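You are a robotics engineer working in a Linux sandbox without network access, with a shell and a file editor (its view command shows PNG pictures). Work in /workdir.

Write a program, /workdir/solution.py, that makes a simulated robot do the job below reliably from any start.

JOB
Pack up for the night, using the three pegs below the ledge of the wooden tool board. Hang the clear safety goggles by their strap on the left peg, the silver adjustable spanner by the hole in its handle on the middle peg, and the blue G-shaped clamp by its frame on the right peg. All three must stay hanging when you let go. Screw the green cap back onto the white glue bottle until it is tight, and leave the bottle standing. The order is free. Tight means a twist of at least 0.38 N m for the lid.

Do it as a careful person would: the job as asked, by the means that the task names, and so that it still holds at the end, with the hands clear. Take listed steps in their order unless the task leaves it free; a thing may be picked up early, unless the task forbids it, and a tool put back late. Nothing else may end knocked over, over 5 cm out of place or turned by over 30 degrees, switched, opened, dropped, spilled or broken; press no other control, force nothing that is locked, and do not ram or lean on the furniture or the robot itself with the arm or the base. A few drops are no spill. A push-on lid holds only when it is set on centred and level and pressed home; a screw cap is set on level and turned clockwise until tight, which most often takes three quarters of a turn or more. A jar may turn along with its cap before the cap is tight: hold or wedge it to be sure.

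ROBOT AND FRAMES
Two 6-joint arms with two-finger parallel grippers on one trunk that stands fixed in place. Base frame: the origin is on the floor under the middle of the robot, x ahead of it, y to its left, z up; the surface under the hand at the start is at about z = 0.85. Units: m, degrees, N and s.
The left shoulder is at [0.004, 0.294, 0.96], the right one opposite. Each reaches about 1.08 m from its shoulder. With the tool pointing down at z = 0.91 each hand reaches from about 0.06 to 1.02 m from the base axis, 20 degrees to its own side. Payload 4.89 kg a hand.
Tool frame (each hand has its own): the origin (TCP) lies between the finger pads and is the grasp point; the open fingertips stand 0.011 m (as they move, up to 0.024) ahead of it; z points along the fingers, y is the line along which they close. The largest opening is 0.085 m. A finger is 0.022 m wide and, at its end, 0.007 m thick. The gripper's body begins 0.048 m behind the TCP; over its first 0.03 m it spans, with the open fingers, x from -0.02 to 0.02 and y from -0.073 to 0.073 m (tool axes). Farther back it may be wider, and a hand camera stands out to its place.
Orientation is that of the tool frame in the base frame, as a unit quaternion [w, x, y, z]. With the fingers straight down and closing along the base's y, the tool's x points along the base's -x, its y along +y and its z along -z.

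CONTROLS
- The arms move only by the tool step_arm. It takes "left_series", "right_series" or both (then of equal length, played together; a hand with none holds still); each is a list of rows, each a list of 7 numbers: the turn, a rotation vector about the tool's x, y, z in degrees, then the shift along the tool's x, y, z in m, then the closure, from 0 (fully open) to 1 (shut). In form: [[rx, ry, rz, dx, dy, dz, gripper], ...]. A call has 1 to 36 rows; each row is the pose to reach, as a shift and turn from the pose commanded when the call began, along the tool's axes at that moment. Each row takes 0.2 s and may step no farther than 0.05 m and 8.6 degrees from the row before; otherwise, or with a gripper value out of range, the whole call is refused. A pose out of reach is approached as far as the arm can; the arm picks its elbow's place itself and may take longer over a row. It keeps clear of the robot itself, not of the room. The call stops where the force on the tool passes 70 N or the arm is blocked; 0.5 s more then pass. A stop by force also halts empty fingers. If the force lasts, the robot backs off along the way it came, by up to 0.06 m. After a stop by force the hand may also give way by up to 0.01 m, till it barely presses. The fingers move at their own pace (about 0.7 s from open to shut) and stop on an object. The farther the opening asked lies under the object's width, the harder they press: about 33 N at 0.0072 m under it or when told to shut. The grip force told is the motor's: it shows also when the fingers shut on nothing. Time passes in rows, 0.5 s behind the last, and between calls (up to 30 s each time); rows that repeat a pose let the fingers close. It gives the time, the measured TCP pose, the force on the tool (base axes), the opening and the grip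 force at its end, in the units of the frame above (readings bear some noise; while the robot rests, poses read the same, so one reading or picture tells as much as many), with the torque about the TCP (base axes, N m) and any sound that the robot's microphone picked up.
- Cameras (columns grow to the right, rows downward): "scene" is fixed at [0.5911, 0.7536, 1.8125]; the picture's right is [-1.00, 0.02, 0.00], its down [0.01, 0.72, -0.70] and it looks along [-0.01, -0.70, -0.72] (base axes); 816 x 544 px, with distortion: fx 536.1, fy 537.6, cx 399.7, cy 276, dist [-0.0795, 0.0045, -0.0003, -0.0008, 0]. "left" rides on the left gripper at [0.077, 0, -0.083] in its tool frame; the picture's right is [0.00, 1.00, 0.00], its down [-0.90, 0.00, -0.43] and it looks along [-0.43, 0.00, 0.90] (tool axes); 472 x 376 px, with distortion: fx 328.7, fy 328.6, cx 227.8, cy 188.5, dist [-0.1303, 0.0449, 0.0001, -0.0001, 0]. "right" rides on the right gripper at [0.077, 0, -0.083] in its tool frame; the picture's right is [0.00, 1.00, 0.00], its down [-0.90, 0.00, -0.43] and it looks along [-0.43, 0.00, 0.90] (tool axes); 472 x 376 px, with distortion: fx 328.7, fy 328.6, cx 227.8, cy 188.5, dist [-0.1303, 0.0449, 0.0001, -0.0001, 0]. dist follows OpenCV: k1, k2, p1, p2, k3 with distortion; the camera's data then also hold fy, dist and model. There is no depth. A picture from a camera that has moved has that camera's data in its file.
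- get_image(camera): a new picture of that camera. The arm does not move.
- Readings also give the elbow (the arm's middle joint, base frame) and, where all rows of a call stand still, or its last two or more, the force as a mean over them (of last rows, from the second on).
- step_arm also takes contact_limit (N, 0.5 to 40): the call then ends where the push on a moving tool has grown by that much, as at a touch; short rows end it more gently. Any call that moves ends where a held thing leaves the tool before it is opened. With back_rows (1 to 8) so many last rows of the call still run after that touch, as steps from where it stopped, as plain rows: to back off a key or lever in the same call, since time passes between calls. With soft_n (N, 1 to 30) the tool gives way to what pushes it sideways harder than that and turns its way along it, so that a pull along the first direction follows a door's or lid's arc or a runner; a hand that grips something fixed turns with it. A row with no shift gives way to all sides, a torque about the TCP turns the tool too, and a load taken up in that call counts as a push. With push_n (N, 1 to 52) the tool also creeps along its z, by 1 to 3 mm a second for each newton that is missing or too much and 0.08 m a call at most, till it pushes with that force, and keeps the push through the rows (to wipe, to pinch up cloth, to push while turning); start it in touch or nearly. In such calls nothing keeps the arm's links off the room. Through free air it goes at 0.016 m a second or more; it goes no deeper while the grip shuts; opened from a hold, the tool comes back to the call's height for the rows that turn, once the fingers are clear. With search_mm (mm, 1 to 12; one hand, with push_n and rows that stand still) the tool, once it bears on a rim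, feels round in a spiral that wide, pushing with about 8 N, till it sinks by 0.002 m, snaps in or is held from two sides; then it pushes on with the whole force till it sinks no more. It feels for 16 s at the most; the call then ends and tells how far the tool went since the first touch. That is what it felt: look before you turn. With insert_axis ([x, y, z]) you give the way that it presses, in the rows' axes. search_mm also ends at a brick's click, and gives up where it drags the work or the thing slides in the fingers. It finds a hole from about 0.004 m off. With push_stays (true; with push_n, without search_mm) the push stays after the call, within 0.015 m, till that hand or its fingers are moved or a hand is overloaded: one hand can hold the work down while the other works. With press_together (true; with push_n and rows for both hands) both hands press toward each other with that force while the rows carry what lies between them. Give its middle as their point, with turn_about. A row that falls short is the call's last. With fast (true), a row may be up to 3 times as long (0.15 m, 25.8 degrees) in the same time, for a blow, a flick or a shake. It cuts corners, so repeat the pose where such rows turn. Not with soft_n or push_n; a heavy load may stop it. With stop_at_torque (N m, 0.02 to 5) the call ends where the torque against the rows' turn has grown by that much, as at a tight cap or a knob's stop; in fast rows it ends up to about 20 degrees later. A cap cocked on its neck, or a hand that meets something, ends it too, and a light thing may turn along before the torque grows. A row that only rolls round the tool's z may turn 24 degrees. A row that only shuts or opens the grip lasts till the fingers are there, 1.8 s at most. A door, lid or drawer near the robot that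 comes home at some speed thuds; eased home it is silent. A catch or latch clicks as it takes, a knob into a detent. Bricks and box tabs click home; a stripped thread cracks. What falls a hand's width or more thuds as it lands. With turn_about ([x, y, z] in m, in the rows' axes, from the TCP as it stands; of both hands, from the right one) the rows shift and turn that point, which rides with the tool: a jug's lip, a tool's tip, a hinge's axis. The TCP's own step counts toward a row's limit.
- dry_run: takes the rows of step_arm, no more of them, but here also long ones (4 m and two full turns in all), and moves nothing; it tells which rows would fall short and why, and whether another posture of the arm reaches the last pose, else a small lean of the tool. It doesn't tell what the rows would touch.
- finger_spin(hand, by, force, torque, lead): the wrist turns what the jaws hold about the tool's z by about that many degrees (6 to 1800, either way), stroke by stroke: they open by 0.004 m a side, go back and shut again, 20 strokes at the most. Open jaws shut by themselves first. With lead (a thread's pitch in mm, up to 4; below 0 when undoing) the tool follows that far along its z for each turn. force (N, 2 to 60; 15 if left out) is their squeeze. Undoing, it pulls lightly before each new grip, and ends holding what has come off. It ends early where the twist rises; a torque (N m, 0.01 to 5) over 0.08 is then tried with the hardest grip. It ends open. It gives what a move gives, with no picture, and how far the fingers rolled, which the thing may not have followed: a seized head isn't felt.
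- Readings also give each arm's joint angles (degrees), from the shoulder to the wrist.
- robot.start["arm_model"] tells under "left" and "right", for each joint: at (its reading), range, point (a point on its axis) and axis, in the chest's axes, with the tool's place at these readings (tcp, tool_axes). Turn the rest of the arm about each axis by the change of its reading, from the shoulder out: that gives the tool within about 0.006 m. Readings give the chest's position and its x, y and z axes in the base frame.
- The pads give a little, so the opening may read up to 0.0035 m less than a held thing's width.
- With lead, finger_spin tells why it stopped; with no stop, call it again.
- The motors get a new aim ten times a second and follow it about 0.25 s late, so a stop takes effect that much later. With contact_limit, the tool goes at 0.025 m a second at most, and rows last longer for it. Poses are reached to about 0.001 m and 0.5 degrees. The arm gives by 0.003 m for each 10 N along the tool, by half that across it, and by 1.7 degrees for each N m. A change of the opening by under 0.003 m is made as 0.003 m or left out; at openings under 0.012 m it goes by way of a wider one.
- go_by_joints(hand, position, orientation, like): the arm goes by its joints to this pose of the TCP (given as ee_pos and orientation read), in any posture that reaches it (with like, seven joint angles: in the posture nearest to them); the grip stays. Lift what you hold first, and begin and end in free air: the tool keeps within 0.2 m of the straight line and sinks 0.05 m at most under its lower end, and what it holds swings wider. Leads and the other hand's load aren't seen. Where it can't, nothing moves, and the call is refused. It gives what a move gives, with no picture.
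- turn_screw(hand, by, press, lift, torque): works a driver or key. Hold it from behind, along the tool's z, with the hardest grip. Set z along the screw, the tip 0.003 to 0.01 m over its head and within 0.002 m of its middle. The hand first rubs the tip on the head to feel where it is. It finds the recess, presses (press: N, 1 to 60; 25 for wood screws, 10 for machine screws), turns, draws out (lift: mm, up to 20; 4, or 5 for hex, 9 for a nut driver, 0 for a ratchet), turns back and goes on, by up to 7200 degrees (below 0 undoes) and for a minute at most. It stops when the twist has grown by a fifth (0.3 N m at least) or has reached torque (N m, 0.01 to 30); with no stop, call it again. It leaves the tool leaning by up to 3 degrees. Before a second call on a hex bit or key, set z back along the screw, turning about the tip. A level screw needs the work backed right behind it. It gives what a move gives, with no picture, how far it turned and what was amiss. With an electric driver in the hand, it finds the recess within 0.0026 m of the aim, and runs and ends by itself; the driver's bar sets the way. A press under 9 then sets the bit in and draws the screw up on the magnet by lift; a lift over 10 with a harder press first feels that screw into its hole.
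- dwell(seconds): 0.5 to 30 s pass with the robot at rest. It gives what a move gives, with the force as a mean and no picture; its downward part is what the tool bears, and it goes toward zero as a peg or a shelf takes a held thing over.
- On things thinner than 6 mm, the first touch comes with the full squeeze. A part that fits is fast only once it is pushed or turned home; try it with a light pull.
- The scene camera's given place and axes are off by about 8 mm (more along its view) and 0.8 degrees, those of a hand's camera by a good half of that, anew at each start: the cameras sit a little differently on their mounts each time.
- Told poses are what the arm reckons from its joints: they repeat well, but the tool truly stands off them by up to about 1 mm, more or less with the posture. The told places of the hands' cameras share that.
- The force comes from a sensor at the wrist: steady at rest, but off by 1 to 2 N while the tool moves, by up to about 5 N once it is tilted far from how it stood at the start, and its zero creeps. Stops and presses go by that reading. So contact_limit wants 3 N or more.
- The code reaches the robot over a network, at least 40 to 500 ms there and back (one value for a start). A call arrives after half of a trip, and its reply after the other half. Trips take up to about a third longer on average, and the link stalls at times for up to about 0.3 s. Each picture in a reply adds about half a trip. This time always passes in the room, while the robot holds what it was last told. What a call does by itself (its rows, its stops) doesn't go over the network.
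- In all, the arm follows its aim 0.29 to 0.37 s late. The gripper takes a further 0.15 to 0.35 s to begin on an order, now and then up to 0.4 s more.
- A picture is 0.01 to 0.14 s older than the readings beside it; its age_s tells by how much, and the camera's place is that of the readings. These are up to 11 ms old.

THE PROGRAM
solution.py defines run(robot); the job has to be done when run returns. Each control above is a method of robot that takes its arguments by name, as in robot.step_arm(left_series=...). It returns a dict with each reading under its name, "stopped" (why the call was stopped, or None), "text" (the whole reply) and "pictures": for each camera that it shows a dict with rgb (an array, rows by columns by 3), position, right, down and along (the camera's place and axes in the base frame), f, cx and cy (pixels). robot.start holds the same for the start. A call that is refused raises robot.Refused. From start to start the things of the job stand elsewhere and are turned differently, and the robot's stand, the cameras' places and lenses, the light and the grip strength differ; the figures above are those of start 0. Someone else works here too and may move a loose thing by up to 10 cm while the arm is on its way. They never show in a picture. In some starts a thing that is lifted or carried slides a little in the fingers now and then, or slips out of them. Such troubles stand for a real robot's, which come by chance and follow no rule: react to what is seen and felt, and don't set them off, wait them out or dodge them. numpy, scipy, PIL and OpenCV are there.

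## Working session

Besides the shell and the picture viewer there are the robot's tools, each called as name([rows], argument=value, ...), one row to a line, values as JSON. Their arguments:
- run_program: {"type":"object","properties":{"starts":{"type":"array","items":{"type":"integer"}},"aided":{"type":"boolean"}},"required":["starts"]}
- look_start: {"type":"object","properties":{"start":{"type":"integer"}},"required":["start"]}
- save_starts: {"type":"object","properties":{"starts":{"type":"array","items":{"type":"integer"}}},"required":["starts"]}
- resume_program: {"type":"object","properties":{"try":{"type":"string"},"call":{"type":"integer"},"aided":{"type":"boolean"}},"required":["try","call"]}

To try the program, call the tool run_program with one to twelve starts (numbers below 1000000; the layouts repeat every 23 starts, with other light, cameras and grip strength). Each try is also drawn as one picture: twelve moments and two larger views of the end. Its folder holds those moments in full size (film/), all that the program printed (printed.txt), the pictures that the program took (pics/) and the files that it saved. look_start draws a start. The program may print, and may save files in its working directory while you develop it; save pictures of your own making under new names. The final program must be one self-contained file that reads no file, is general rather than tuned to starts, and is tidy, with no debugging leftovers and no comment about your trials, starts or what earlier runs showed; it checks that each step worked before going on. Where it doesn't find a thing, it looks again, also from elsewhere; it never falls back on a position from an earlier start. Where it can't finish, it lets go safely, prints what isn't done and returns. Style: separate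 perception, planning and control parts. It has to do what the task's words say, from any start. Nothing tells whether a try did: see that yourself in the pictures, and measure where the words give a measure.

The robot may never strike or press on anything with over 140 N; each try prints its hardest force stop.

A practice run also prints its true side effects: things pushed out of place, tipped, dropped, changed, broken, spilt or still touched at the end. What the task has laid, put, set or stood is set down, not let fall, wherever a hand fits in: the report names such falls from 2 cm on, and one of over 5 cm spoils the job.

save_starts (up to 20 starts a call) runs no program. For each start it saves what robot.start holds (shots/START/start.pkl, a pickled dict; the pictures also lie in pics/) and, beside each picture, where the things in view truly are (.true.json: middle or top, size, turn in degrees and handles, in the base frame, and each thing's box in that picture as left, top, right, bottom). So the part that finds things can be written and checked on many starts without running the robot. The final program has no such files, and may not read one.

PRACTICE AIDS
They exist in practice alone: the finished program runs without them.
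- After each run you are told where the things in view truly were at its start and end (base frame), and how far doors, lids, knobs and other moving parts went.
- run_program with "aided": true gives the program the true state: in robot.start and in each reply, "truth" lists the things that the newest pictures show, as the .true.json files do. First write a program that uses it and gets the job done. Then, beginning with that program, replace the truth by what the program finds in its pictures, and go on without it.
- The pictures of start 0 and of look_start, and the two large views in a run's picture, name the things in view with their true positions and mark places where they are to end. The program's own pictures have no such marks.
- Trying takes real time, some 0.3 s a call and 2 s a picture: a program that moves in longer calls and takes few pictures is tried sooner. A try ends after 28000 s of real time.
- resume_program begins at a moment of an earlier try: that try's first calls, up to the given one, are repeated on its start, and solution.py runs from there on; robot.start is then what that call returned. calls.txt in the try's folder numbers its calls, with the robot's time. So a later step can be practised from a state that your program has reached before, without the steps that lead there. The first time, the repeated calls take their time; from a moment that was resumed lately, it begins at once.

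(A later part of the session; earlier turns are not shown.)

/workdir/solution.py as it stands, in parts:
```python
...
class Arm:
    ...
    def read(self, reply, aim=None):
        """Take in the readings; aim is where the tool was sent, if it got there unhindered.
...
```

```bash
cd /workdir && cat dev/build.sh; dev/build.sh final && wc solution.py && awk 'length>100' solution.py | head; python3 -m pyflakes solution.py 2>&1 | head; grep -n -i -E "DEV|note\(|truth|open\(|pickle|start [0-9]|trial|earlier" solution.py; cat src/10_geometry.py src/20_camera.py src/38_pegs.py
```

```text
#!/bin/bash
cd /workdir
if [ "$1" = final ]; then cat src/*.py | grep -v '# DEV$' > solution.py; else cat src/*.py dev/recorder.py > solution.py; fi
python -m py_compile solution.py
 1870  9749 84100 solution.py
python3.13: No module named pyflakes
"""Pack up for the night: hang the goggles, the spanner and the clamp, and close the glue bottle.

The hand cameras are calibrated on the bench's own grain, and the pegs and the things are found in
their pictures. Each thing is measured again just before it is gripped, and in the fingers before
it goes onto its peg. One hand holds the bottle while the other screws the cap on, till the wrist
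feels the twist. A step that does not work out raises a Setback, and is tried again.

The file runs from geometry through perception and planning to control; run() is at its end.
"""

import itertools
from dataclasses import dataclass, field, replace

import cv2
import numpy as np
from scipy import ndimage, optimize
from scipy.spatial.distance import cdist
from scipy.spatial.transform import Rotation

X, Y, Z = np.eye(3)
HANDS = ("left", "right")


class Setback(Exception):
    """A step did not work out; the caller may try it again."""


class Slip(Setback):
    """A held thing has left the fingers."""


# ======================================================================================
# Geometry (poses are 4 x 4 matrices; metres and degrees)
# ======================================================================================

def unit(v):
    v = np.asarray(v, float)
    return v / np.linalg.norm(v)


def rot(axis, degrees):
    return cv2.Rodrigues(unit(axis) * np.radians(degrees))[0]


def rotvec(R):
    return Rotation.from_matrix(R).as_rotvec()


def heading(degrees):
    return rot(Z, degrees) @ X


def pose(R=np.eye(3), p=(0, 0, 0)):
    T = np.eye(4)
    T[:3, :3], T[:3, 3] = R, p
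    return T


def small_pose(v):
    """The pose made of the shift v[:3] and the rotation vector v[3:6] (radians)."""
    return pose(cv2.Rodrigues(np.asarray(v[3:6], float))[0], v[:3])


def frame(z, x, p):
    """The pose at p with the given z axis and its x axis as near to x as can be."""
    z = unit(z)
    y = unit(np.cross(z, x))
    return pose(np.c_[np.cross(y, z), y, z], p)


def inverse(T):
    return pose(T[:3, :3].T, -T[:3, :3].T @ T[:3, 3])


def apply(T, points):
    return np.asarray(points, float) @ T[:3, :3].T + T[:3, 3]


def shifted(T, by):
    return pose(T[:3, :3], T[:3, 3] + by)


def gap_between(A, B):
    """Distance and angle between two poses."""
    angle = np.degrees(np.linalg.norm(rotvec(A[:3, :3].T @ B[:3, :3])))
    return np.linalg.norm(A[:3, 3] - B[:3, 3]), angle


def between(A, B, share):
    """The pose that share of the way from A to B."""
    spin = cv2.Rodrigues(share * rotvec(A[:3, :3].T @ B[:3, :3]))[0]
    return pose(A[:3, :3] @ spin, A[:3, 3] + share * (B[:3, 3] - A[:3, 3]))


def is_near(A, B, distance, angle):
    return np.less(gap_between(A, B), (distance, angle)).all()


def straight(A, B, step, turn):
    """Poses from A (left out) to B, no more than step and turn apart."""
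    distance, angle = gap_between(A, B)
    count = int(np.ceil(max(distance / step, angle / turn, 1)))
    return [between(A, B, (i + 1) / count) for i in range(count)]


def circle(radius, count=32, centre=(0, 0, 0)):
    a = np.arange(count) * 2 * np.pi / count
    return np.c_[radius * np.cos(a), radius * np.sin(a), np.zeros(count)] + centre


def arc(centre, radii, start, end, count=12):
    """Points on a circle or an ellipse in the plane, from one angle to another."""
    a = np.radians(np.linspace(start, end, count))
    return np.c_[np.cos(a), np.sin(a)] * radii + centre


# ======================================================================================
# Perception: cameras
# ======================================================================================

# Where a hand's camera is meant to sit on its gripper; each real one sits a little off.
CAMERA_ON_TOOL = frame([-0.43, 0, 0.903], Y, [0.077, 0, -0.083])
FINGER_ROW = 245                # the hand's own fingers fill the picture below this row


class View:
    """One picture of a hand's camera, with the place it was taken from."""

    def __init__(self, picture, mount):
        self.rgb = picture["rgb"]
        self.K = np.array([[picture["f"], 0, picture["cx"]],
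                           [0, picture["fy"], picture["cy"]], [0, 0, 1.0]])
        self.dist = np.array(picture["dist"], float)
        self.told = frame(picture["along"], picture["right"], picture["position"])
        self.tool = self.told @ inverse(CAMERA_ON_TOOL)
        self.mount = mount
        self.images = {}
        self.burnt_out = cv2.erode(np.float32(self.rgb.min(-1) > 243), np.ones((5, 5)))

    def image(self, cue):
        if cue not in self.images:
            self.images[cue] = cue(self)
        return self.images[cue]

    @property
    def T(self):
        return self.told @ self.mount

    def normalised(self, pixels):
        pixels = np.asarray(pixels, float).reshape(-1, 1, 2)
        flat = cv2.undistortPointsIter(pixels, self.K, self.dist, None, None, (3, 20, 1e-6))
        return np.c_[flat.reshape(-1, 2), np.ones(len(pixels))]

    def rays(self, pixels):
        rays = self.normalised(pixels) @ self.T[:3, :3].T
        return rays / np.linalg.norm(rays, axis=1, keepdims=True)

    def depth(self, points):
        return (np.asarray(points) - self.T[:3, 3]) @ self.T[:3, 2]

    def project(self, points):
        """The pixels of points; those behind or far beside the camera land off the picture."""
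        local = apply(inverse(self.T), points)
        flat = local[..., :2] / np.maximum(local[..., 2:], 1e-4)
        r2 = np.minimum((flat * flat).sum(-1, keepdims=True), 2.0)
        bend = 1 + r2 * (self.dist[0] + r2 * (self.dist[1] + r2 * self.dist[4]))
        return flat * bend * np.diag(self.K)[:2] + self.K[:2, 2]

    def shows(self, points):
        """Which of the points lie in a part of the picture that can tell something."""
        pixels = self.project(points)
        inside = ((pixels > 2) & (pixels < [self.rgb.shape[1] - 3, FINGER_ROW])).all(-1)
        return inside & (self.sample(self.burnt_out, points) < 0.5)

    def sample(self, image, points):
        """The values of an image of this view where it shows the points."""
        pixels = self.project(points).astype(np.float32)
        grid = pixels.reshape(-1, pixels.shape[-2], 2)
        values = cv2.remap(image, grid, None, cv2.INTER_LINEAR, borderMode=cv2.BORDER_REPLICATE)
        return values.reshape(pixels.shape[:-1] + image.shape[2:])


def triangulate(views, pixels):
    """The point seen at the pixels, and its worst miss in pixels."""
    A, b = np.zeros((3, 3)), np.zeros(3)
    for view, pixel in zip(views, pixels):
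        ray = view.rays(pixel)[0]
        across = np.eye(3) - np.outer(ray, ray)
        A, b = A + across, b + across @ view.T[:3, 3]
    point = np.linalg.lstsq(A, b, rcond=None)[0]
    return point, max(np.linalg.norm(v.project(point) - p) for v, p in zip(views, pixels))


def match_features(views):
    """The marks that two views share: for each, the two views' indices and its directions there."""
    sift = cv2.SIFT_create(2000, contrastThreshold=0.01, enable_precise_upscale=True)
    found = []
    for view in views:
        points, codes = sift.detectAndCompute(cv2.cvtColor(view.rgb, cv2.COLOR_RGB2GRAY), None)
        directions = view.normalised([p.pt for p in points])
        found.append((directions / np.linalg.norm(directions, axis=1, keepdims=True), codes))
    indices, directions = [], []
    for i, j in itertools.combinations(range(len(views)), 2):
        for best, second in cv2.BFMatcher().knnMatch(found[i][1], found[j][1], k=2):
            if best.distance < 0.8 * second.distance:
                indices.append((i, j))
                directions.append((found[i][0][best.queryIdx], found[j][0][best.trainIdx]))
    return np.array(indices), np.array(directions)


def calibrate(views, bench_guess):
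    """How the camera truly sits on its mount, and the heights of the marks it sees on the bench.

    The two rays to a mark have to meet; for the marks on the bench, all at one height.
    """
    indices, directions = match_features(views)
    told = np.array([view.told for view in views])

    def meeting(v, used):
        """By how much the rays to each mark miss, at what height, and the sine of their angle."""
        cameras = (told @ small_pose(v))[indices[used]]
        first, second = np.einsum("nkij,nkj->kni", cameras[..., :3, :3], directions[used])
        base, across = cameras[:, 1, :3, 3] - cameras[:, 0, :3, 3], np.cross(first, second)
        sine = np.linalg.norm(across, axis=1)
        reach = (np.cross(base, second) * across).sum(1) / sine ** 2
        return (base * across).sum(1) / sine, cameras[:, 0, 2, 3] + reach * first[:, 2], sine

    def misses(v, used, on_bench):
        miss, height, sine = meeting(v, used)
        return np.r_[miss, (sine * (height - v[6]))[on_bench[used]], 0.05 * v[:6]]

    v, everything = np.r_[np.zeros(6), bench_guess], np.ones(len(indices), bool)
    for limit in (0.03, 0.01, 0.004, 0.002, 0.0015):
        miss, height, _ = meeting(v, everything)
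        used = (np.abs(miss) < limit) & (np.abs(height - bench_guess) < 0.2)
        near = height[used & (np.abs(height - bench_guess) < 0.012)]
        v[6] = max(near, key=lambda z: (np.abs(near - z) < 0.002).sum(), default=bench_guess)
        on_bench = used & (np.abs(height - v[6]) < 0.003) & (limit < 0.003)
        v = optimize.least_squares(misses, v, loss="cauchy", f_scale=limit / 4, x_scale=0.005,
                                   args=(used, on_bench)).x
    if used.sum() < 60:
        raise Setback("too few marks on the bench to calibrate the camera")
    return small_pose(v), meeting(v, on_bench)[1]


PEG_RADIUS, PEG_RISE = 0.0045, 5.0          # the pegs rise by so many degrees towards their tips
PEG_TIP = Outline.disc(PEG_RADIUS, 24)


def grey_dots(view, radius, count=10):
    """Pixels of spots of about that radius (pixels) that are greyer and lighter than the wood."""
    def stands_out(image):
        return (cv2.GaussianBlur(image, (0, 0), 0.5 * radius)
                - cv2.GaussianBlur(image, (0, 0), 2.0 * radius))

    cool = coolness(view)
    strength = np.minimum(stands_out(cool), stands_out(log_colours(view)[..., 2]))
    size = 2 * int(3 * radius) + 1
    plain = ndimage.percentile_filter(cool[::2, ::2], 75, size // 2 + 1).repeat(2, 0).repeat(2, 1)
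    peaks = (strength == ndimage.maximum_filter(strength, size)) & (strength > 0.04)
    peaks &= cool - plain[:cool.shape[0], :cool.shape[1]] > 0.08
    rows, columns = np.nonzero(peaks[:FINGER_ROW])
    order = np.argsort(-strength[rows, columns])[:count]
    return np.c_[columns, rows][order].astype(float)


def peg_frame(tip, inward):
    """A peg's pose: origin at its tip, x up, z out of the board along the peg."""
    rise = np.radians(PEG_RISE)
    return frame(Z * np.sin(rise) - inward * np.cos(rise), Z, tip)


def find_pegs(views):
    """The left, middle and right peg: three grey dots, evenly spaced in a level row."""
    dots = [grey_dots(view, 3.5) for view in views]
    tips = []
    for i, j in itertools.combinations(range(len(views)), 2):
        for a, b in itertools.product(dots[i], dots[j]):
            point, miss = triangulate([views[i], views[j]], [a, b])
            if miss > 3 or not 0.2 < views[i].depth(point) < 0.7:
                continue
            near = [(view, d[np.linalg.norm(d - view.project(point), axis=1).argmin()])
                    for view, d in zip(views, dots) if len(d)]
            near = [(view, d) for view, d in near if np.linalg.norm(d - view.project(point)) < 5]
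            if len(near) >= 2:
                tips.append((len(near), triangulate(*zip(*near))[0]))
    distinct = []
    for votes, point in sorted(tips, key=lambda tip: -tip[0]):
        if all(np.linalg.norm(point - other) > 0.03 for _, other in distinct):
            distinct.append((votes, point))
    rows = []
    for trio in itertools.combinations(sorted(distinct, key=lambda tip: -tip[1][1]), 3):
        left, middle, right = (point for _, point in trio)
        if (np.linalg.norm(left + right - 2 * middle) < 0.03 and abs(left[2] - right[2]) < 0.015
                and left[1] - right[1] > 0.2):
            rows.append((sum(votes for votes, _ in trio), left, middle, right))
    if not rows:
        raise Setback("the three pegs are not to be seen")
    _, *row = max(rows, key=lambda row: row[0])
    inward = unit(np.cross(row[0] - row[2], Z))
    return [fit_outline(views, coolness, PEG_TIP, peg_frame(tip, inward), [0.003] * 3 + [0] * 3,
                        reaches=(2, 2))[0] for tip in row]
```

```bash
cd /workdir && python3 - <<'EOF'
import ast,re,collections
src=open('solution.py').read();t=ast.parse(src)
loads=collections.Counter(n.id for n in ast.walk(t) if isinstance(n,ast.Name) and isinstance(n.ctx,ast.Load))
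attrs=collections.Counter(n.attr for n in ast.walk(t) if isinstance(n,ast.Attribute) and isinstance(n.ctx,ast.Load))
for n in ast.walk(t):
    if isinstance(n,(ast.FunctionDef,ast.ClassDef)) and not loads[n.name] and not attrs[n.name] and not n.name.startswith('__'): print('unused def',n.name)
    if isinstance(n,ast.Attribute) and isinstance(n.ctx,ast.Store) and not attrs[n.attr]: print('unused attr',n.attr)
    if isinstance(n,ast.FunctionDef):
        l={x.id for x in ast.walk(n) if isinstance(x,ast.Name) and isinstance(x.ctx,ast.Load)}
        for x in ast.walk(n):
            if isinstance(x,ast.Name) and isinstance(x.ctx,ast.Store) and x.id not in l and x.id!='_': print('unused local',n.name,x.id)
        for a in n.args.args:
            if a.arg not in l and a.arg not in('self','cls'): print('unused arg',n.name,a.arg)
for n in t.body:
    if isinstance(n,ast.Assign):
        for x in ast.walk(n):
            if isinstance(x,ast.Name) and isinstance(x.ctx,ast.Store) and not loads[x.id]: print('unused const',x.id)
    if isinstance(n,(ast.Import,ast.ImportFrom)):
        for a in n.names:
            if not loads[(a.asname or a.name)]: print('unused import',a.name)
EOF
cp solution.py dev/final_v1.py; tail -8 solution.py
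```

```text
        for arm in self.arms:
            self.attempt(self.park, arm)
        return undone


def run(robot):
    undone = Job(robot).carry_out()
    print("Not done: " + "; ".join(undone) if undone else "Done.")
```

run_program(starts=[1012,1036,1060,1084,1108,1132,1156,1180,1204,1228,1252,1276])

```text
start 1012: the program ran to its end; ended at 401 s after 215 calls; force stops 0; side effects: none; picture: runs/036_start1012/film.png
truly, at the start (base frame, m): g clamp middle [0.372, -0.392, 0.863], turned -3.0 degrees; right peg top [1.01, -0.2, 1.229], turned -90.0 degrees; adjustable spanner middle [0.34, -0.013, 0.858], turned -9.0 degrees; middle peg top [1.01, 0.05, 1.229], turned -90.0 degrees; safety goggles middle [0.344, 0.216, 0.887], turned -92.0 degrees; left peg top [1.01, 0.3, 1.229], turned -90.0 degrees; glue bottle middle [0.439, -0.282, 0.934], turned -25.0 degrees; lid middle [0.33, -0.15, 0.858], turned -90.0 degrees
truly, at the end (base frame, m): g clamp middle [1.005, -0.206, 1.154], turned -106.0 degrees; right peg top [1.01, -0.2, 1.229], turned -90.0 degrees; adjustable spanner middle [1.001, 0.05, 1.131], turned -162.0 degrees; middle peg top [1.01, 0.05, 1.229], turned -90.0 degrees; safety goggles middle [1.003, 0.3, 1.151], turned -96.0 degrees; left peg top [1.01, 0.3, 1.229], turned -90.0 degrees; glue bottle middle [0.44, -0.282, 0.934], turned -26.0 degrees; lid middle [0.44, -0.282, 1.014], turned 81.0 degrees; right dowel middle [0.62, 0.36, 0.898], slid to 0.0 (shut 0.0, open 0.014); left dowel middle [0.62, 0.5, 0.898], slid to 0.0 (shut 0.0, open 0.014); oak rail middle [0.57, -0.4, 0.865], turned -97.0 degrees; dowelled rail middle [0.62, 0.43, 0.87], turned -90.0 degrees; glue brush middle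 [0.67, -0.38, 0.857], turned -90.0 degrees; drill feed lever middle [0.724, 0.722, 1.376], turned to -0.0 degrees (shut 0.0, open 100.0); wood shaving middle [0.54, -0.6, 0.852], turned -128.0 degrees
truly, parts that move: right dowel slides from 0 (shut) to 14 (open) mm: 0 at the start, 0 to 0 on the way, 0 at the end; left dowel slides from 0 (shut) to 14 (open) mm: 0 at the start, 0 to 0 on the way, 0 at the end; drill feed lever turns from 0 (shut) to 100 (open) degrees: -0 at the start, -0 to -0 on the way, -0 at the end; middle bench drawer slides from 0 (shut) to 360 (open) mm: 0 at the start, 0 to 0 on the way, 0 at the end
Done.

start 1036: the program ran to its end; ended at 482 s after 240 calls; force stops 0; side effects: none; picture: runs/036_start1036/film.png
truly, at the start (base frame, m): g clamp middle [0.417, -0.41, 0.863], turned 171.0 degrees; adjustable spanner middle [0.43, -0.02, 0.858], turned -90.0 degrees; safety goggles middle [0.351, 0.278, 0.887], turned 47.0 degrees; glue bottle middle [0.476, -0.211, 0.934], turned -93.0 degrees
truly, at the end (base frame, m): g clamp middle [1.009, -0.206, 1.154], turned -99.0 degrees; adjustable spanner middle [1.001, 0.051, 1.132], turned -179.0 degrees; middle peg top [1.01, 0.05, 1.229], turned -90.0 degrees; safety goggles middle [1.001, 0.3, 1.151], turned -101.0 degrees; glue bottle middle [0.476, -0.212, 0.934], turned -93.0 degrees; lid middle [0.476, -0.212, 1.014], turned -40.0 degrees; oak rail middle [0.57, -0.4, 0.865], turned -97.0 degrees; dowelled rail middle [0.62, 0.43, 0.87], turned -90.0 degrees; glue brush middle [0.67, -0.38, 0.857], turned -90.0 degrees; drill feed lever middle [0.724, 0.722, 1.376], turned to -0.0 degrees (shut 0.0, open 100.0); wood shaving middle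 [0.54, -0.6, 0.852], turned -128.0 degrees; drill guard middle [0.652, 0.802, 1.189], turned to 0.0 degrees (shut 0.0, open 100.0)
truly, parts that move: right dowel slides from 0 (shut) to 14 (open) mm: 0 at the start, 0 to 0 on the way, 0 at the end; left dowel slides from 0 (shut) to 14 (open) mm: 0 at the start, 0 to 0 on the way, 0 at the end; drill feed lever turns from 0 (shut) to 100 (open) degrees: -0 at the start, -0 to -0 on the way, -0 at the end; drill guard turns from 0 (shut) to 100 (open) degrees: 0 at the start, 0 to 0 on the way, 0 at the end; drill chuck turns from 0 (shut) to 360 (open) degrees: 0 at the start, 0 to 0 on the way, 0 at the end; drill quill slides from 0 (shut) to 60 (open) mm: -0 at the start, -0 to -0 on the way, -0 at the end; middle bench drawer slides from 0 (shut) to 360 (open) mm: 0 at the start, 0 to 0 on the way, 0 at the end
Setback: the goggles slipped out of the fingers.
Done.

start 1060: the program ran to its end; ended at 471 s after 233 calls; force stops 0; side effects: none; picture: runs/036_start1060/film.png
truly, at the start (base frame, m): g clamp middle [0.383, -0.392, 0.863], turned 100.0 degrees; right peg top [1.01, -0.25, 1.229], turned -90.0 degrees; adjustable spanner middle [0.454, -0.076, 0.858], turned 83.0 degrees; middle peg top [1.01, 0.0, 1.229], turned -90.0 degrees; safety goggles middle [0.371, 0.279, 0.887], turned 102.0 degrees; left peg top [1.01, 0.25, 1.229], turned -90.0 degrees; glue bottle middle [0.342, -0.097, 0.934], turned 62.0 degrees; lid middle [0.33, -0.2, 0.858], turned -90.0 degrees
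truly, at the end (base frame, m): g clamp middle [1.007, -0.255, 1.154], turned -100.0 degrees; right peg top [1.01, -0.25, 1.229], turned -90.0 degrees; adjustable spanner middle [1.0, 0.0, 1.132], turned -148.0 degrees; middle peg top [1.01, 0.0, 1.229], turned -90.0 degrees; safety goggles middle [1.002, 0.249, 1.151], turned -95.0 degrees; left peg top [1.01, 0.25, 1.229], turned -90.0 degrees; glue bottle middle [0.322, -0.092, 0.934], turned 62.0 degrees; oak rail middle [0.57, -0.45, 0.865], turned -97.0 degrees; drill feed lever middle [0.724, 0.672, 1.376], turned to -0.0 degrees (shut 0.0, open 100.0); dowelled rail middle [0.62, 0.38, 0.87], turned -90.0 degrees; drill guard middle [0.652, 0.752, 1.189], turned to 0.0 degrees (shut 0.0, open 100.0); drill quill middle [0.7, 0.75, 1.284], slid to -0.0 (shut 0.0, open 0.06); drill chuck middle [0.7, 0.75, 1.192], turned to 0.0 degrees (shut 0.0, open 360.0); glue brush middle [0.67, -0.43, 0.857], turned -90.0 degrees; walnut offcut middle [0.38, 0.57, 0.862], turned -90.0 degrees; ash offcut middle [0.315, 0.54, 0.862], turned -60.0 degrees
truly, parts that move: right dowel slides from 0 (shut) to 14 (open) mm: 0 at the start, 0 to 0 on the way, 0 at the end; left dowel slides from 0 (shut) to 14 (open) mm: 0 at the start, 0 to 0 on the way, 0 at the end; drill feed lever turns from 0 (shut) to 100 (open) degrees: -0 at the start, -0 to -0 on the way, -0 at the end; drill guard turns from 0 (shut) to 100 (open) degrees: 0 at the start, 0 to 0 on the way, 0 at the end; drill chuck turns from 0 (shut) to 360 (open) degrees: 0 at the start, 0 to 0 on the way, 0 at the end; drill quill slides from 0 (shut) to 60 (open) mm: -0 at the start, -0 to -0 on the way, -0 at the end; left bench drawer slides from 0 (shut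) to 360 (open) mm: 0 at the start, 0 to 0 on the way, 0 at the end; middle bench drawer slides from 0 (shut) to 360 (open) mm: 0 at the start, 0 to 0 on the way, 0 at the end
Done.

start 1084: the program ran to its end; ended at 664 s after 281 calls; force stops 0; side effects: none; picture: runs/036_start1084/film.png
truly, at the start (base frame, m): g clamp middle [0.385, -0.311, 0.863], turned 135.0 degrees; right peg top [1.06, -0.2, 1.229], turned -90.0 degrees; adjustable spanner middle [0.436, 0.027, 0.858], turned -3.0 degrees; middle peg top [1.06, 0.05, 1.229], turned -90.0 degrees; safety goggles middle [0.392, 0.319, 0.887], turned 81.0 degrees; left peg top [1.06, 0.3, 1.229], turned -90.0 degrees; glue bottle middle [0.416, -0.063, 0.934], turned 151.0 degrees
truly, at the end (base frame, m): g clamp middle [1.055, -0.207, 1.154], turned -97.0 degrees; right peg top [1.06, -0.2, 1.229], turned -90.0 degrees; adjustable spanner middle [1.05, 0.052, 1.132], turned 114.0 degrees; middle peg top [1.06, 0.05, 1.229], turned -90.0 degrees; safety goggles middle [1.052, 0.3, 1.151], turned -92.0 degrees; left peg top [1.06, 0.3, 1.229], turned -90.0 degrees; glue bottle middle [0.493, -0.117, 0.934], turned 148.0 degrees; lid middle [0.493, -0.117, 1.014], turned -127.0 degrees; right dowel middle [0.67, 0.36, 0.898], slid to 0.0 (shut 0.0, open 0.014); oak rail middle [0.62, -0.4, 0.865], turned -97.0 degrees; left dowel middle [0.67, 0.5, 0.898], slid to 0.0 (shut 0.0, open 0.014); dowelled rail middle [0.67, 0.43, 0.87], turned -90.0 degrees; ash offcut middle [0.365, 0.59, 0.862], turned -60.0 degrees; walnut offcut middle [0.43, 0.62, 0.862], turned -90.0 degrees; wood shaving middle [0.59, -0.6, 0.852], turned -128.0 degrees; glue brush middle [0.72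, -0.38, 0.857], turned -90.0 degrees
truly, parts that move: right dowel slides from 0 (shut) to 14 (open) mm: 0 at the start, 0 to 0 on the way, 0 at the end; left dowel slides from 0 (shut) to 14 (open) mm: 0 at the start, 0 to 0 on the way, 0 at the end; drill feed lever turns from 0 (shut) to 100 (open) degrees: -0 at the start, -0 to -0 on the way, -0 at the end; right bench drawer slides from 0 (shut) to 360 (open) mm: 0 at the start, 0 to 0 on the way, 0 at the end; middle bench drawer slides from 0 (shut) to 360 (open) mm: 0 at the start, 0 to 0 on the way, 0 at the end
Done.

start 1108: the program ran to its end; ended at 500 s after 241 calls; force stops 0; side effects: none; picture: runs/036_start1108/film.png
truly, at the start (base frame, m): g clamp middle [0.388, -0.41, 0.863], turned 119.0 degrees; right peg top [1.01, -0.25, 1.229], turned -90.0 degrees; adjustable spanner middle [0.431, -0.034, 0.858], turned -80.0 degrees; middle peg top [1.01, 0.0, 1.229], turned -90.0 degrees; safety goggles middle [0.357, 0.239, 0.887], turned -100.0 degrees; left peg top [1.01, 0.25, 1.229], turned -90.0 degrees; glue bottle middle [0.339, -0.055, 0.934], turned -92.0 degrees; lid middle [0.33, -0.2, 0.858], turned -90.0 degrees
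truly, at the end (base frame, m): g clamp middle [1.007, -0.256, 1.154], turned -98.0 degrees; right peg top [1.01, -0.25, 1.229], turned -90.0 degrees; adjustable spanner middle [0.998, 0.0, 1.132], turned -156.0 degrees; middle peg top [1.01, 0.0, 1.229], turned -90.0 degrees; safety goggles middle [0.994, 0.249, 1.152], turned -86.0 degrees; left peg top [1.01, 0.25, 1.229], turned -90.0 degrees; glue bottle middle [0.309, -0.055, 0.934], turned -94.0 degrees; left dowel middle [0.62, 0.45, 0.898], slid to 0.0 (shut 0.0, open 0.014); right dowel middle [0.62, 0.31, 0.898], slid to 0.0 (shut 0.0, open 0.014); oak rail middle [0.57, -0.45, 0.865], turned -97.0 degrees; dowelled rail middle [0.62, 0.38, 0.87], turned -90.0 degrees; glue brush middle [0.67, -0.43, 0.857], turned -90.0 degrees; ash offcut middle [0.315, 0.54, 0.862], turned -60.0 degrees; walnut board middle [0.6, -0.19, 0.861], turned -82.0 degrees; lid middle [0.309, -0.055, 1.014], turned 118.0 degrees
truly, parts that move: right dowel slides from 0 (shut) to 14 (open) mm: 0 at the start, 0 to 0 on the way, 0 at the end; left dowel slides from 0 (shut) to 14 (open) mm: 0 at the start, 0 to 0 on the way, 0 at the end; middle bench drawer slides from 0 (shut) to 360 (open) mm: 0 at the start, 0 to 0 on the way, 0 at the end
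Done.

start 1132: the program ran to its end; ended at 627 s after 269 calls; force stops 0; side effects: none; picture: runs/036_start1132/film.png
truly, at the start (base frame, m): g clamp middle [0.39, -0.39, 0.863], turned 123.0 degrees; adjustable spanner middle [0.43, -0.07, 0.858], turned -90.0 degrees; safety goggles middle [0.344, 0.163, 0.887], turned 83.0 degrees; glue bottle middle [0.48, -0.21, 0.934], turned -90.0 degrees; lid middle [0.33, -0.2, 0.858], turned -90.0 degrees
truly, at the end (base frame, m): g clamp middle [1.009, -0.257, 1.154], turned -95.0 degrees; adjustable spanner middle [0.999, 0.002, 1.132], turned 129.0 degrees; safety goggles middle [0.996, 0.25, 1.151], turned -88.0 degrees; glue bottle middle [0.482, -0.21, 0.934], turned -88.0 degrees; lid middle [0.482, -0.21, 1.014], turned -32.0 degrees; right dowel middle [0.62, 0.31, 0.898], slid to 0.0 (shut 0.0, open 0.014); oak rail middle [0.57, -0.45, 0.865], turned -97.0 degrees; dowelled rail middle [0.62, 0.38, 0.87], turned -90.0 degrees; glue brush middle [0.67, -0.43, 0.857], turned -90.0 degrees; ash offcut middle [0.315, 0.54, 0.862], turned -60.0 degrees; walnut board middle [0.6, -0.19, 0.861], turned -82.0 degrees
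truly, parts that move: right dowel slides from 0 (shut) to 14 (open) mm: 0 at the start, 0 to 0 on the way, 0 at the end; left dowel slides from 0 (shut) to 14 (open) mm: 0 at the start, 0 to 0 on the way, 0 at the end; middle bench drawer slides from 0 (shut) to 360 (open) mm: 0 at the start, 0 to 0 on the way, 0 at the end
Setback: the spanner slipped out of the fingers.
Setback: the spanner slipped out of the fingers.
Done.

start 1156: the program ran to its end; ended at 446 s after 205 calls; force stops 0; side effects: none; picture: runs/036_start1156/film.png
truly, at the start (base frame, m): g clamp middle [0.321, -0.343, 0.863], turned 48.0 degrees; right peg top [1.01, -0.25, 1.229], turned -90.0 degrees; adjustable spanner middle [0.393, -0.079, 0.858], turned 167.0 degrees; middle peg top [1.01, 0.0, 1.229], turned -90.0 degrees; safety goggles middle [0.322, 0.129, 0.887], turned 178.0 degrees; left peg top [1.01, 0.25, 1.229], turned -90.0 degrees; glue bottle middle [0.48, -0.21, 0.934], turned -90.0 degrees
truly, at the end (base frame, m): g clamp middle [1.006, -0.256, 1.154], turned -104.0 degrees; right peg top [1.01, -0.25, 1.229], turned -90.0 degrees; adjustable spanner middle [1.0, 0.0, 1.132], turned -163.0 degrees; middle peg top [1.01, 0.0, 1.229], turned -90.0 degrees; safety goggles middle [1.001, 0.251, 1.151], turned -98.0 degrees; left peg top [1.01, 0.25, 1.229], turned -90.0 degrees; glue bottle middle [0.481, -0.21, 0.934], turned -90.0 degrees; lid middle [0.481, -0.21, 1.014], turned -32.0 degrees; right dowel middle [0.62, 0.31, 0.898], slid to 0.0 (shut 0.0, open 0.014); oak rail middle [0.57, -0.45, 0.865], turned -97.0 degrees; drill feed lever middle [0.724, 0.672, 1.376], turned to -0.0 degrees (shut 0.0, open 100.0); dowelled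 rail middle [0.62, 0.38, 0.87], turned -90.0 degrees; glue brush middle [0.67, -0.43, 0.857], turned -90.0 degrees; walnut board middle [0.6, -0.19, 0.861], turned -82.0 degrees
truly, parts that move: right dowel slides from 0 (shut) to 14 (open) mm: 0 at the start, 0 to 0 on the way, 0 at the end; left dowel slides from 0 (shut) to 14 (open) mm: 0 at the start, 0 to 0 on the way, 0 at the end; drill feed lever turns from 0 (shut) to 100 (open) degrees: -0 at the start, -0 to -0 on the way, -0 at the end
Done.

start 1180: the program ran to its end; ended at 495 s after 219 calls; force stops 0; side effects: none; picture: runs/036_start1180/film.png
truly, at the start (base frame, m): g clamp middle [0.316, -0.347, 0.863], turned 122.0 degrees; right peg top [0.96, -0.25, 1.229], turned -90.0 degrees; adjustable spanner middle [0.341, -0.01, 0.858], turned 34.0 degrees; middle peg top [0.96, 0.0, 1.229], turned -90.0 degrees; safety goggles middle [0.291, 0.269, 0.887], turned 165.0 degrees; left peg top [0.96, 0.25, 1.229], turned -90.0 degrees; glue bottle middle [0.376, -0.17, 0.934], turned -52.0 degrees
truly, at the end (base frame, m): g clamp middle [0.957, -0.255, 1.154], turned -99.0 degrees; right peg top [0.96, -0.25, 1.229], turned -90.0 degrees; adjustable spanner middle [0.949, 0.0, 1.132], turned -159.0 degrees; middle peg top [0.96, 0.0, 1.229], turned -90.0 degrees; safety goggles middle [0.952, 0.25, 1.151], turned -101.0 degrees; left peg top [0.96, 0.25, 1.229], turned -90.0 degrees; glue bottle middle [0.398, -0.171, 0.934], turned -51.0 degrees; lid middle [0.398, -0.171, 1.014], turned -125.0 degrees; drill feed lever middle [0.674, 0.672, 1.376], turned to -0.0 degrees (shut 0.0, open 100.0); oak rail middle [0.52, -0.45, 0.865], turned -97.0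 degrees; drill guard middle [0.602, 0.752, 1.189], turned to 0.0 degrees (shut 0.0, open 100.0); drill chuck middle [0.65, 0.75, 1.192], turned to 0.0 degrees (shut 0.0, open 360.0); drill quill middle [0.65, 0.75, 1.284], slid to -0.0 (shut 0.0, open 0.06); glue brush middle [0.62, -0.43, 0.857], turned -90.0 degrees; glue pot middle [0.7, -0.39, 0.873], turned -90.0 degrees; walnut board middle [0.55, -0.19, 0.861], turned -82.0 degrees
truly, parts that move: right dowel slides from 0 (shut) to 14 (open) mm: 0 at the start, 0 to 0 on the way, 0 at the end; left dowel slides from 0 (shut) to 14 (open) mm: 0 at the start, 0 to 0 on the way, 0 at the end; drill feed lever turns from 0 (shut) to 100 (open) degrees: -0 at the start, -0 to -0 on the way, -0 at the end; drill guard turns from 0 (shut) to 100 (open) degrees: 0 at the start, 0 to 0 on the way, 0 at the end; drill chuck turns from 0 (shut) to 360 (open) degrees: 0 at the start, 0 to 0 on the way, 0 at the end; drill quill slides from 0 (shut) to 60 (open) mm: -0 at the start, -0 to -0 on the way, -0 at the end; middle bench drawer slides from 0 (shut) to 360 (open) mm: 0 at the start, 0 to 0 on the way, 0 at the end
Done.

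start 1204: the program ran to its end; ended at 806 s after 347 calls; force stops 0; side effects: none; picture: runs/036_start1204/film.png
truly, at the start (base frame, m): g clamp middle [0.408, -0.422, 0.863], turned 91.0 degrees; adjustable spanner middle [0.447, -0.134, 0.858], turned -112.0 degrees; safety goggles middle [0.364, 0.188, 0.887], turned 5.0 degrees; glue bottle middle [0.325, -0.168, 0.934], turned -176.0 degrees; lid middle [0.33, -0.25, 0.858], turned -90.0 degrees
truly, at the end (base frame, m): g clamp middle [1.005, -0.306, 1.154], turned -102.0 degrees; adjustable spanner middle [0.997, -0.049, 1.132], turned 165.0 degrees; safety goggles middle [0.997, 0.198, 1.151], turned -72.0 degrees; left peg top [1.01, 0.2, 1.229], turned -90.0 degrees; drill stop button middle [0.635, 0.684, 1.325], slid to -0.0 (shut 0.0, open 0.004); drill guard middle [0.652, 0.702, 1.189], turned to 0.0 degrees (shut 0.0, open 100.0); drill feed lever middle [0.724, 0.622, 1.376], turned to -0.0 degrees (shut 0.0, open 100.0); drill quill middle [0.7, 0.7, 1.284], slid to -0.0 (shut 0.0, open 0.06); drill chuck middle [0.7, 0.7, 1.192], turned to 0.0 degrees (shut 0.0, open 360.0); oak rail middle [0.57, -0.5, 0.865], turned -97.0 degrees; dowelled rail middle [0.62, 0.33, 0.87], turned -90.0 degrees; walnut offcut middle [0.38, 0.52, 0.862], turned -90.0 degrees; walnut block middle [0.48, 0.58, 0.867], turned -96.0 degrees; walnut board middle [0.6, -0.24, 0.861], turned -82.0 degrees; ash offcut middle [0.315, 0.49, 0.862], turned -60.0 degrees; glue brush middle [0.67, -0.48, 0.857], turned -90.0 degrees
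truly, parts that move: right dowel slides from 0 (shut) to 14 (open) mm: 0 at the start, 0 to 0 on the way, 0 at the end; left dowel slides from 0 (shut) to 14 (open) mm: 0 at the start, 0 to 0 on the way, 0 at the end; drill feed lever turns from 0 (shut) to 100 (open) degrees: -0 at the start, -0 to -0 on the way, -0 at the end; drill stop button slides from 0 (shut) to 4 (open) mm: -0 at the start, -0 to -0 on the way, -0 at the end; drill guard turns from 0 (shut) to 100 (open) degrees: 0 at the start, 0 to 0 on the way, 0 at the end; drill chuck turns from 0 (shut) to 360 (open) degrees: 0 at the start, 0 to 0 on the way, 0 at the end; drill quill slides from 0 (shut) to 60 (open) mm: -0 at the start, -0 to -0 on the way, -0 at the end; middle bench drawer slides from 0 (shut) to 360 (open) mm: 0 at the start, 0 to 0 on the way, 0 at the end
Setback: the goggles slipped out of the fingers.
Setback: the peg did not take the goggles.
Setback: the peg did not take the goggles.
Setback: the goggles did not stay on the peg.
Done.

start 1228: the program ran to its end; ended at 505 s after 243 calls; force stops 0; side effects: none; picture: runs/036_start1228/film.png
truly, at the start (base frame, m): g clamp middle [0.345, -0.437, 0.863], turned -86.0 degrees; right peg top [1.01, -0.3, 1.229], turned -90.0 degrees; adjustable spanner middle [0.396, -0.067, 0.858], turned -143.0 degrees; middle peg top [1.01, -0.05, 1.229], turned -90.0 degrees; safety goggles middle [0.38, 0.195, 0.887], turned -26.0 degrees; left peg top [1.01, 0.2, 1.229], turned -90.0 degrees; glue bottle middle [0.48, -0.26, 0.934], turned -90.0 degrees; lid middle [0.33, -0.25, 0.858], turned -90.0 degrees
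truly, at the end (base frame, m): g clamp middle [1.008, -0.306, 1.154], turned -97.0 degrees; right peg top [1.01, -0.3, 1.229], turned -90.0 degrees; adjustable spanner middle [1.001, -0.048, 1.132], turned 140.0 degrees; middle peg top [1.01, -0.05, 1.229], turned -90.0 degrees; safety goggles middle [1.004, 0.2, 1.151], turned -96.0 degrees; left peg top [1.01, 0.2, 1.229], turned -90.0 degrees; glue bottle middle [0.479, -0.26, 0.934], turned -91.0 degrees; lid middle [0.479, -0.26, 1.014], turned -34.0 degrees; drill guard middle [0.652, 0.702, 1.189], turned to 0.0 degrees (shut 0.0, open 100.0); drill feed lever middle [0.724, 0.622, 1.376], turned to -0.0 degrees (shut 0.0, open 100.0); drill chuck middle [0.7, 0.7, 1.192], turned to 0.0 degrees (shut 0.0, open 360.0); drill quill middle [0.7, 0.7, 1.284], slid to -0.0 (shut 0.0, open 0.06); oak rail middle [0.57, -0.5, 0.865], turned -97.0 degrees; dowelled rail middle [0.62, 0.33, 0.87], turned -90.0 degrees; walnut offcut middle [0.38, 0.52, 0.862], turned -90.0 degrees; walnut block middle [0.48, 0.58, 0.867], turned -96.0 degrees
truly, parts that move: right dowel slides from 0 (shut) to 14 (open) mm: 0 at the start, 0 to 0 on the way, 0 at the end; left dowel slides from 0 (shut) to 14 (open) mm: 0 at the start, 0 to 0 on the way, 0 at the end; drill guard turns from 0 (shut) to 100 (open) degrees: 0 at the start, 0 to 0 on the way, 0 at the end; drill feed lever turns from 0 (shut) to 100 (open) degrees: -0 at the start, -0 to -0 on the way, -0 at the end; drill chuck turns from 0 (shut) to 360 (open) degrees: 0 at the start, 0 to 0 on the way, 0 at the end; drill quill slides from 0 (shut) to 60 (open) mm: -0 at the start, -0 to -0 on the way, -0 at the end
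Setback: the spanner's hole did not go onto the peg.
Done.

start 1252: the program ran to its end; ended at 410 s after 217 calls; force stops 0; side effects: none; picture: runs/036_start1252/film.png
truly, at the start (base frame, m): g clamp middle [0.32, -0.38, 0.863], turned 43.0 degrees; adjustable spanner middle [0.329, -0.042, 0.858], turned 89.0 degrees; safety goggles middle [0.288, 0.277, 0.887], turned -63.0 degrees; glue bottle middle [0.43, -0.21, 0.934], turned -90.0 degrees
truly, at the end (base frame, m): g clamp middle [0.958, -0.256, 1.154], turned -98.0 degrees; adjustable spanner middle [0.953, 0.001, 1.131], turned 174.0 degrees; safety goggles middle [0.943, 0.249, 1.152], turned -84.0 degrees; left peg top [0.96, 0.25, 1.229], turned -90.0 degrees; glue bottle middle [0.429, -0.21, 0.934], turned -91.0 degrees; lid middle [0.429, -0.21, 1.014], turned -27.0 degrees; drill feed lever middle [0.674, 0.672, 1.376], turned to -0.0 degrees (shut 0.0, open 100.0); drill stop button middle [0.585, 0.734, 1.325], slid to -0.0 (shut 0.0, open 0.004); oak rail middle [0.52, -0.45, 0.865], turned -97.0 degrees; dowelled rail middle [0.57, 0.38, 0.87], turned -90.0 degrees; drill guard middle [0.602, 0.752, 1.189], turned to 0.0 degrees (shut 0.0, open 100.0); drill quill middle [0.65, 0.75, 1.284], slid to -0.0 (shut 0.0, open 0.06); drill chuck middle [0.65, 0.75, 1.192], turned to 0.0 degrees (shut 0.0, open 360.0); glue brush middle [0.62, -0.43, 0.857], turned -90.0 degrees; glue pot middle [0.7, -0.39, 0.873], turned -90.0 degrees; walnut board middle [0.55, -0.19, 0.861], turned -82.0 degrees
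truly, parts that move: right dowel slides from 0 (shut) to 14 (open) mm: 0 at the start, 0 to 0 on the way, 0 at the end; left dowel slides from 0 (shut) to 14 (open) mm: 0 at the start, 0 to 0 on the way, 0 at the end; drill feed lever turns from 0 (shut) to 100 (open) degrees: -0 at the start, -0 to -0 on the way, -0 at the end; drill stop button slides from 0 (shut) to 4 (open) mm: -0 at the start, -0 to -0 on the way, -0 at the end; drill guard turns from 0 (shut) to 100 (open) degrees: 0 at the start, 0 to 0 on the way, 0 at the end; drill chuck turns from 0 (shut) to 360 (open) degrees: 0 at the start, 0 to 0 on the way, 0 at the end; drill quill slides from 0 (shut) to 60 (open) mm: -0 at the start, -0 to -0 on the way, -0 at the end
Done.

start 1276: the program ran to its end; ended at 481 s after 230 calls; force stops 0; side effects: none; picture: runs/036_start1276/film.png
truly, at the start (base frame, m): g clamp middle [0.4, -0.35, 0.863], turned -90.0 degrees; adjustable spanner middle [0.439, -0.007, 0.858], turned -92.0 degrees; safety goggles middle [0.314, 0.314, 0.887], turned 90.0 degrees; glue bottle middle [0.407, -0.2, 0.934], turned -80.0 degrees; lid middle [0.33, -0.2, 0.858], turned -90.0 degrees
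truly, at the end (base frame, m): g clamp middle [1.007, -0.256, 1.154], turned -98.0 degrees; adjustable spanner middle [0.999, 0.002, 1.132], turned 124.0 degrees; safety goggles middle [1.002, 0.249, 1.151], turned -96.0 degrees; left peg top [1.01, 0.25, 1.229], turned -90.0 degrees; glue bottle middle [0.452, -0.201, 0.934], turned -80.0 degrees; lid middle [0.452, -0.201, 1.014], turned -130.0 degrees; left dowel middle [0.62, 0.45, 0.898], slid to 0.0 (shut 0.0, open 0.014); right dowel middle [0.62, 0.31, 0.898], slid to 0.0 (shut 0.0, open 0.014); drill stop button middle [0.635, 0.734, 1.325], slid to -0.0 (shut 0.0, open 0.004); oak rail middle [0.57, -0.45, 0.865], turned -97.0 degrees; drill feed lever middle [0.724, 0.672, 1.376], turned to -0.0 degrees (shut 0.0, open 100.0); dowelled rail middle [0.62, 0.38, 0.87], turned -90.0 degrees; drill guard middle [0.652, 0.752, 1.189], turned to 0.0 degrees (shut 0.0, open 100.0); drill start button middle [0.635, 0.766, 1.325], slid to -0.0 (shut 0.0, open 0.004); drill quill middle [0.7, 0.75, 1.284], slid to -0.0 (shut 0.0, open 0.06); drill chuck middle [0.7, 0.75, 1.192], turned to 0.0 degrees (shut 0.0, open 360.0)
truly, parts that move: right dowel slides from 0 (shut) to 14 (open) mm: 0 at the start, 0 to 0 on the way, 0 at the end; left dowel slides from 0 (shut) to 14 (open) mm: 0 at the start, 0 to 0 on the way, 0 at the end; drill stop button slides from 0 (shut) to 4 (open) mm: -0 at the start, -0 to -0 on the way, -0 at the end; drill feed lever turns from 0 (shut) to 100 (open) degrees: -0 at the start, -0 to -0 on the way, -0 at the end; drill guard turns from 0 (shut) to 100 (open) degrees: 0 at the start, 0 to 0 on the way, 0 at the end; drill start button slides from 0 (shut) to 4 (open) mm: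 -0 at the start, -0 to -0 on the way, -0 at the end; drill chuck turns from 0 (shut) to 360 (open) degrees: 0 at the start, 0 to 0 on the way, 0 at the end; drill quill slides from 0 (shut) to 60 (open) mm: -0 at the start, -0 to -0 on the way, -0 at the end
Done.
```

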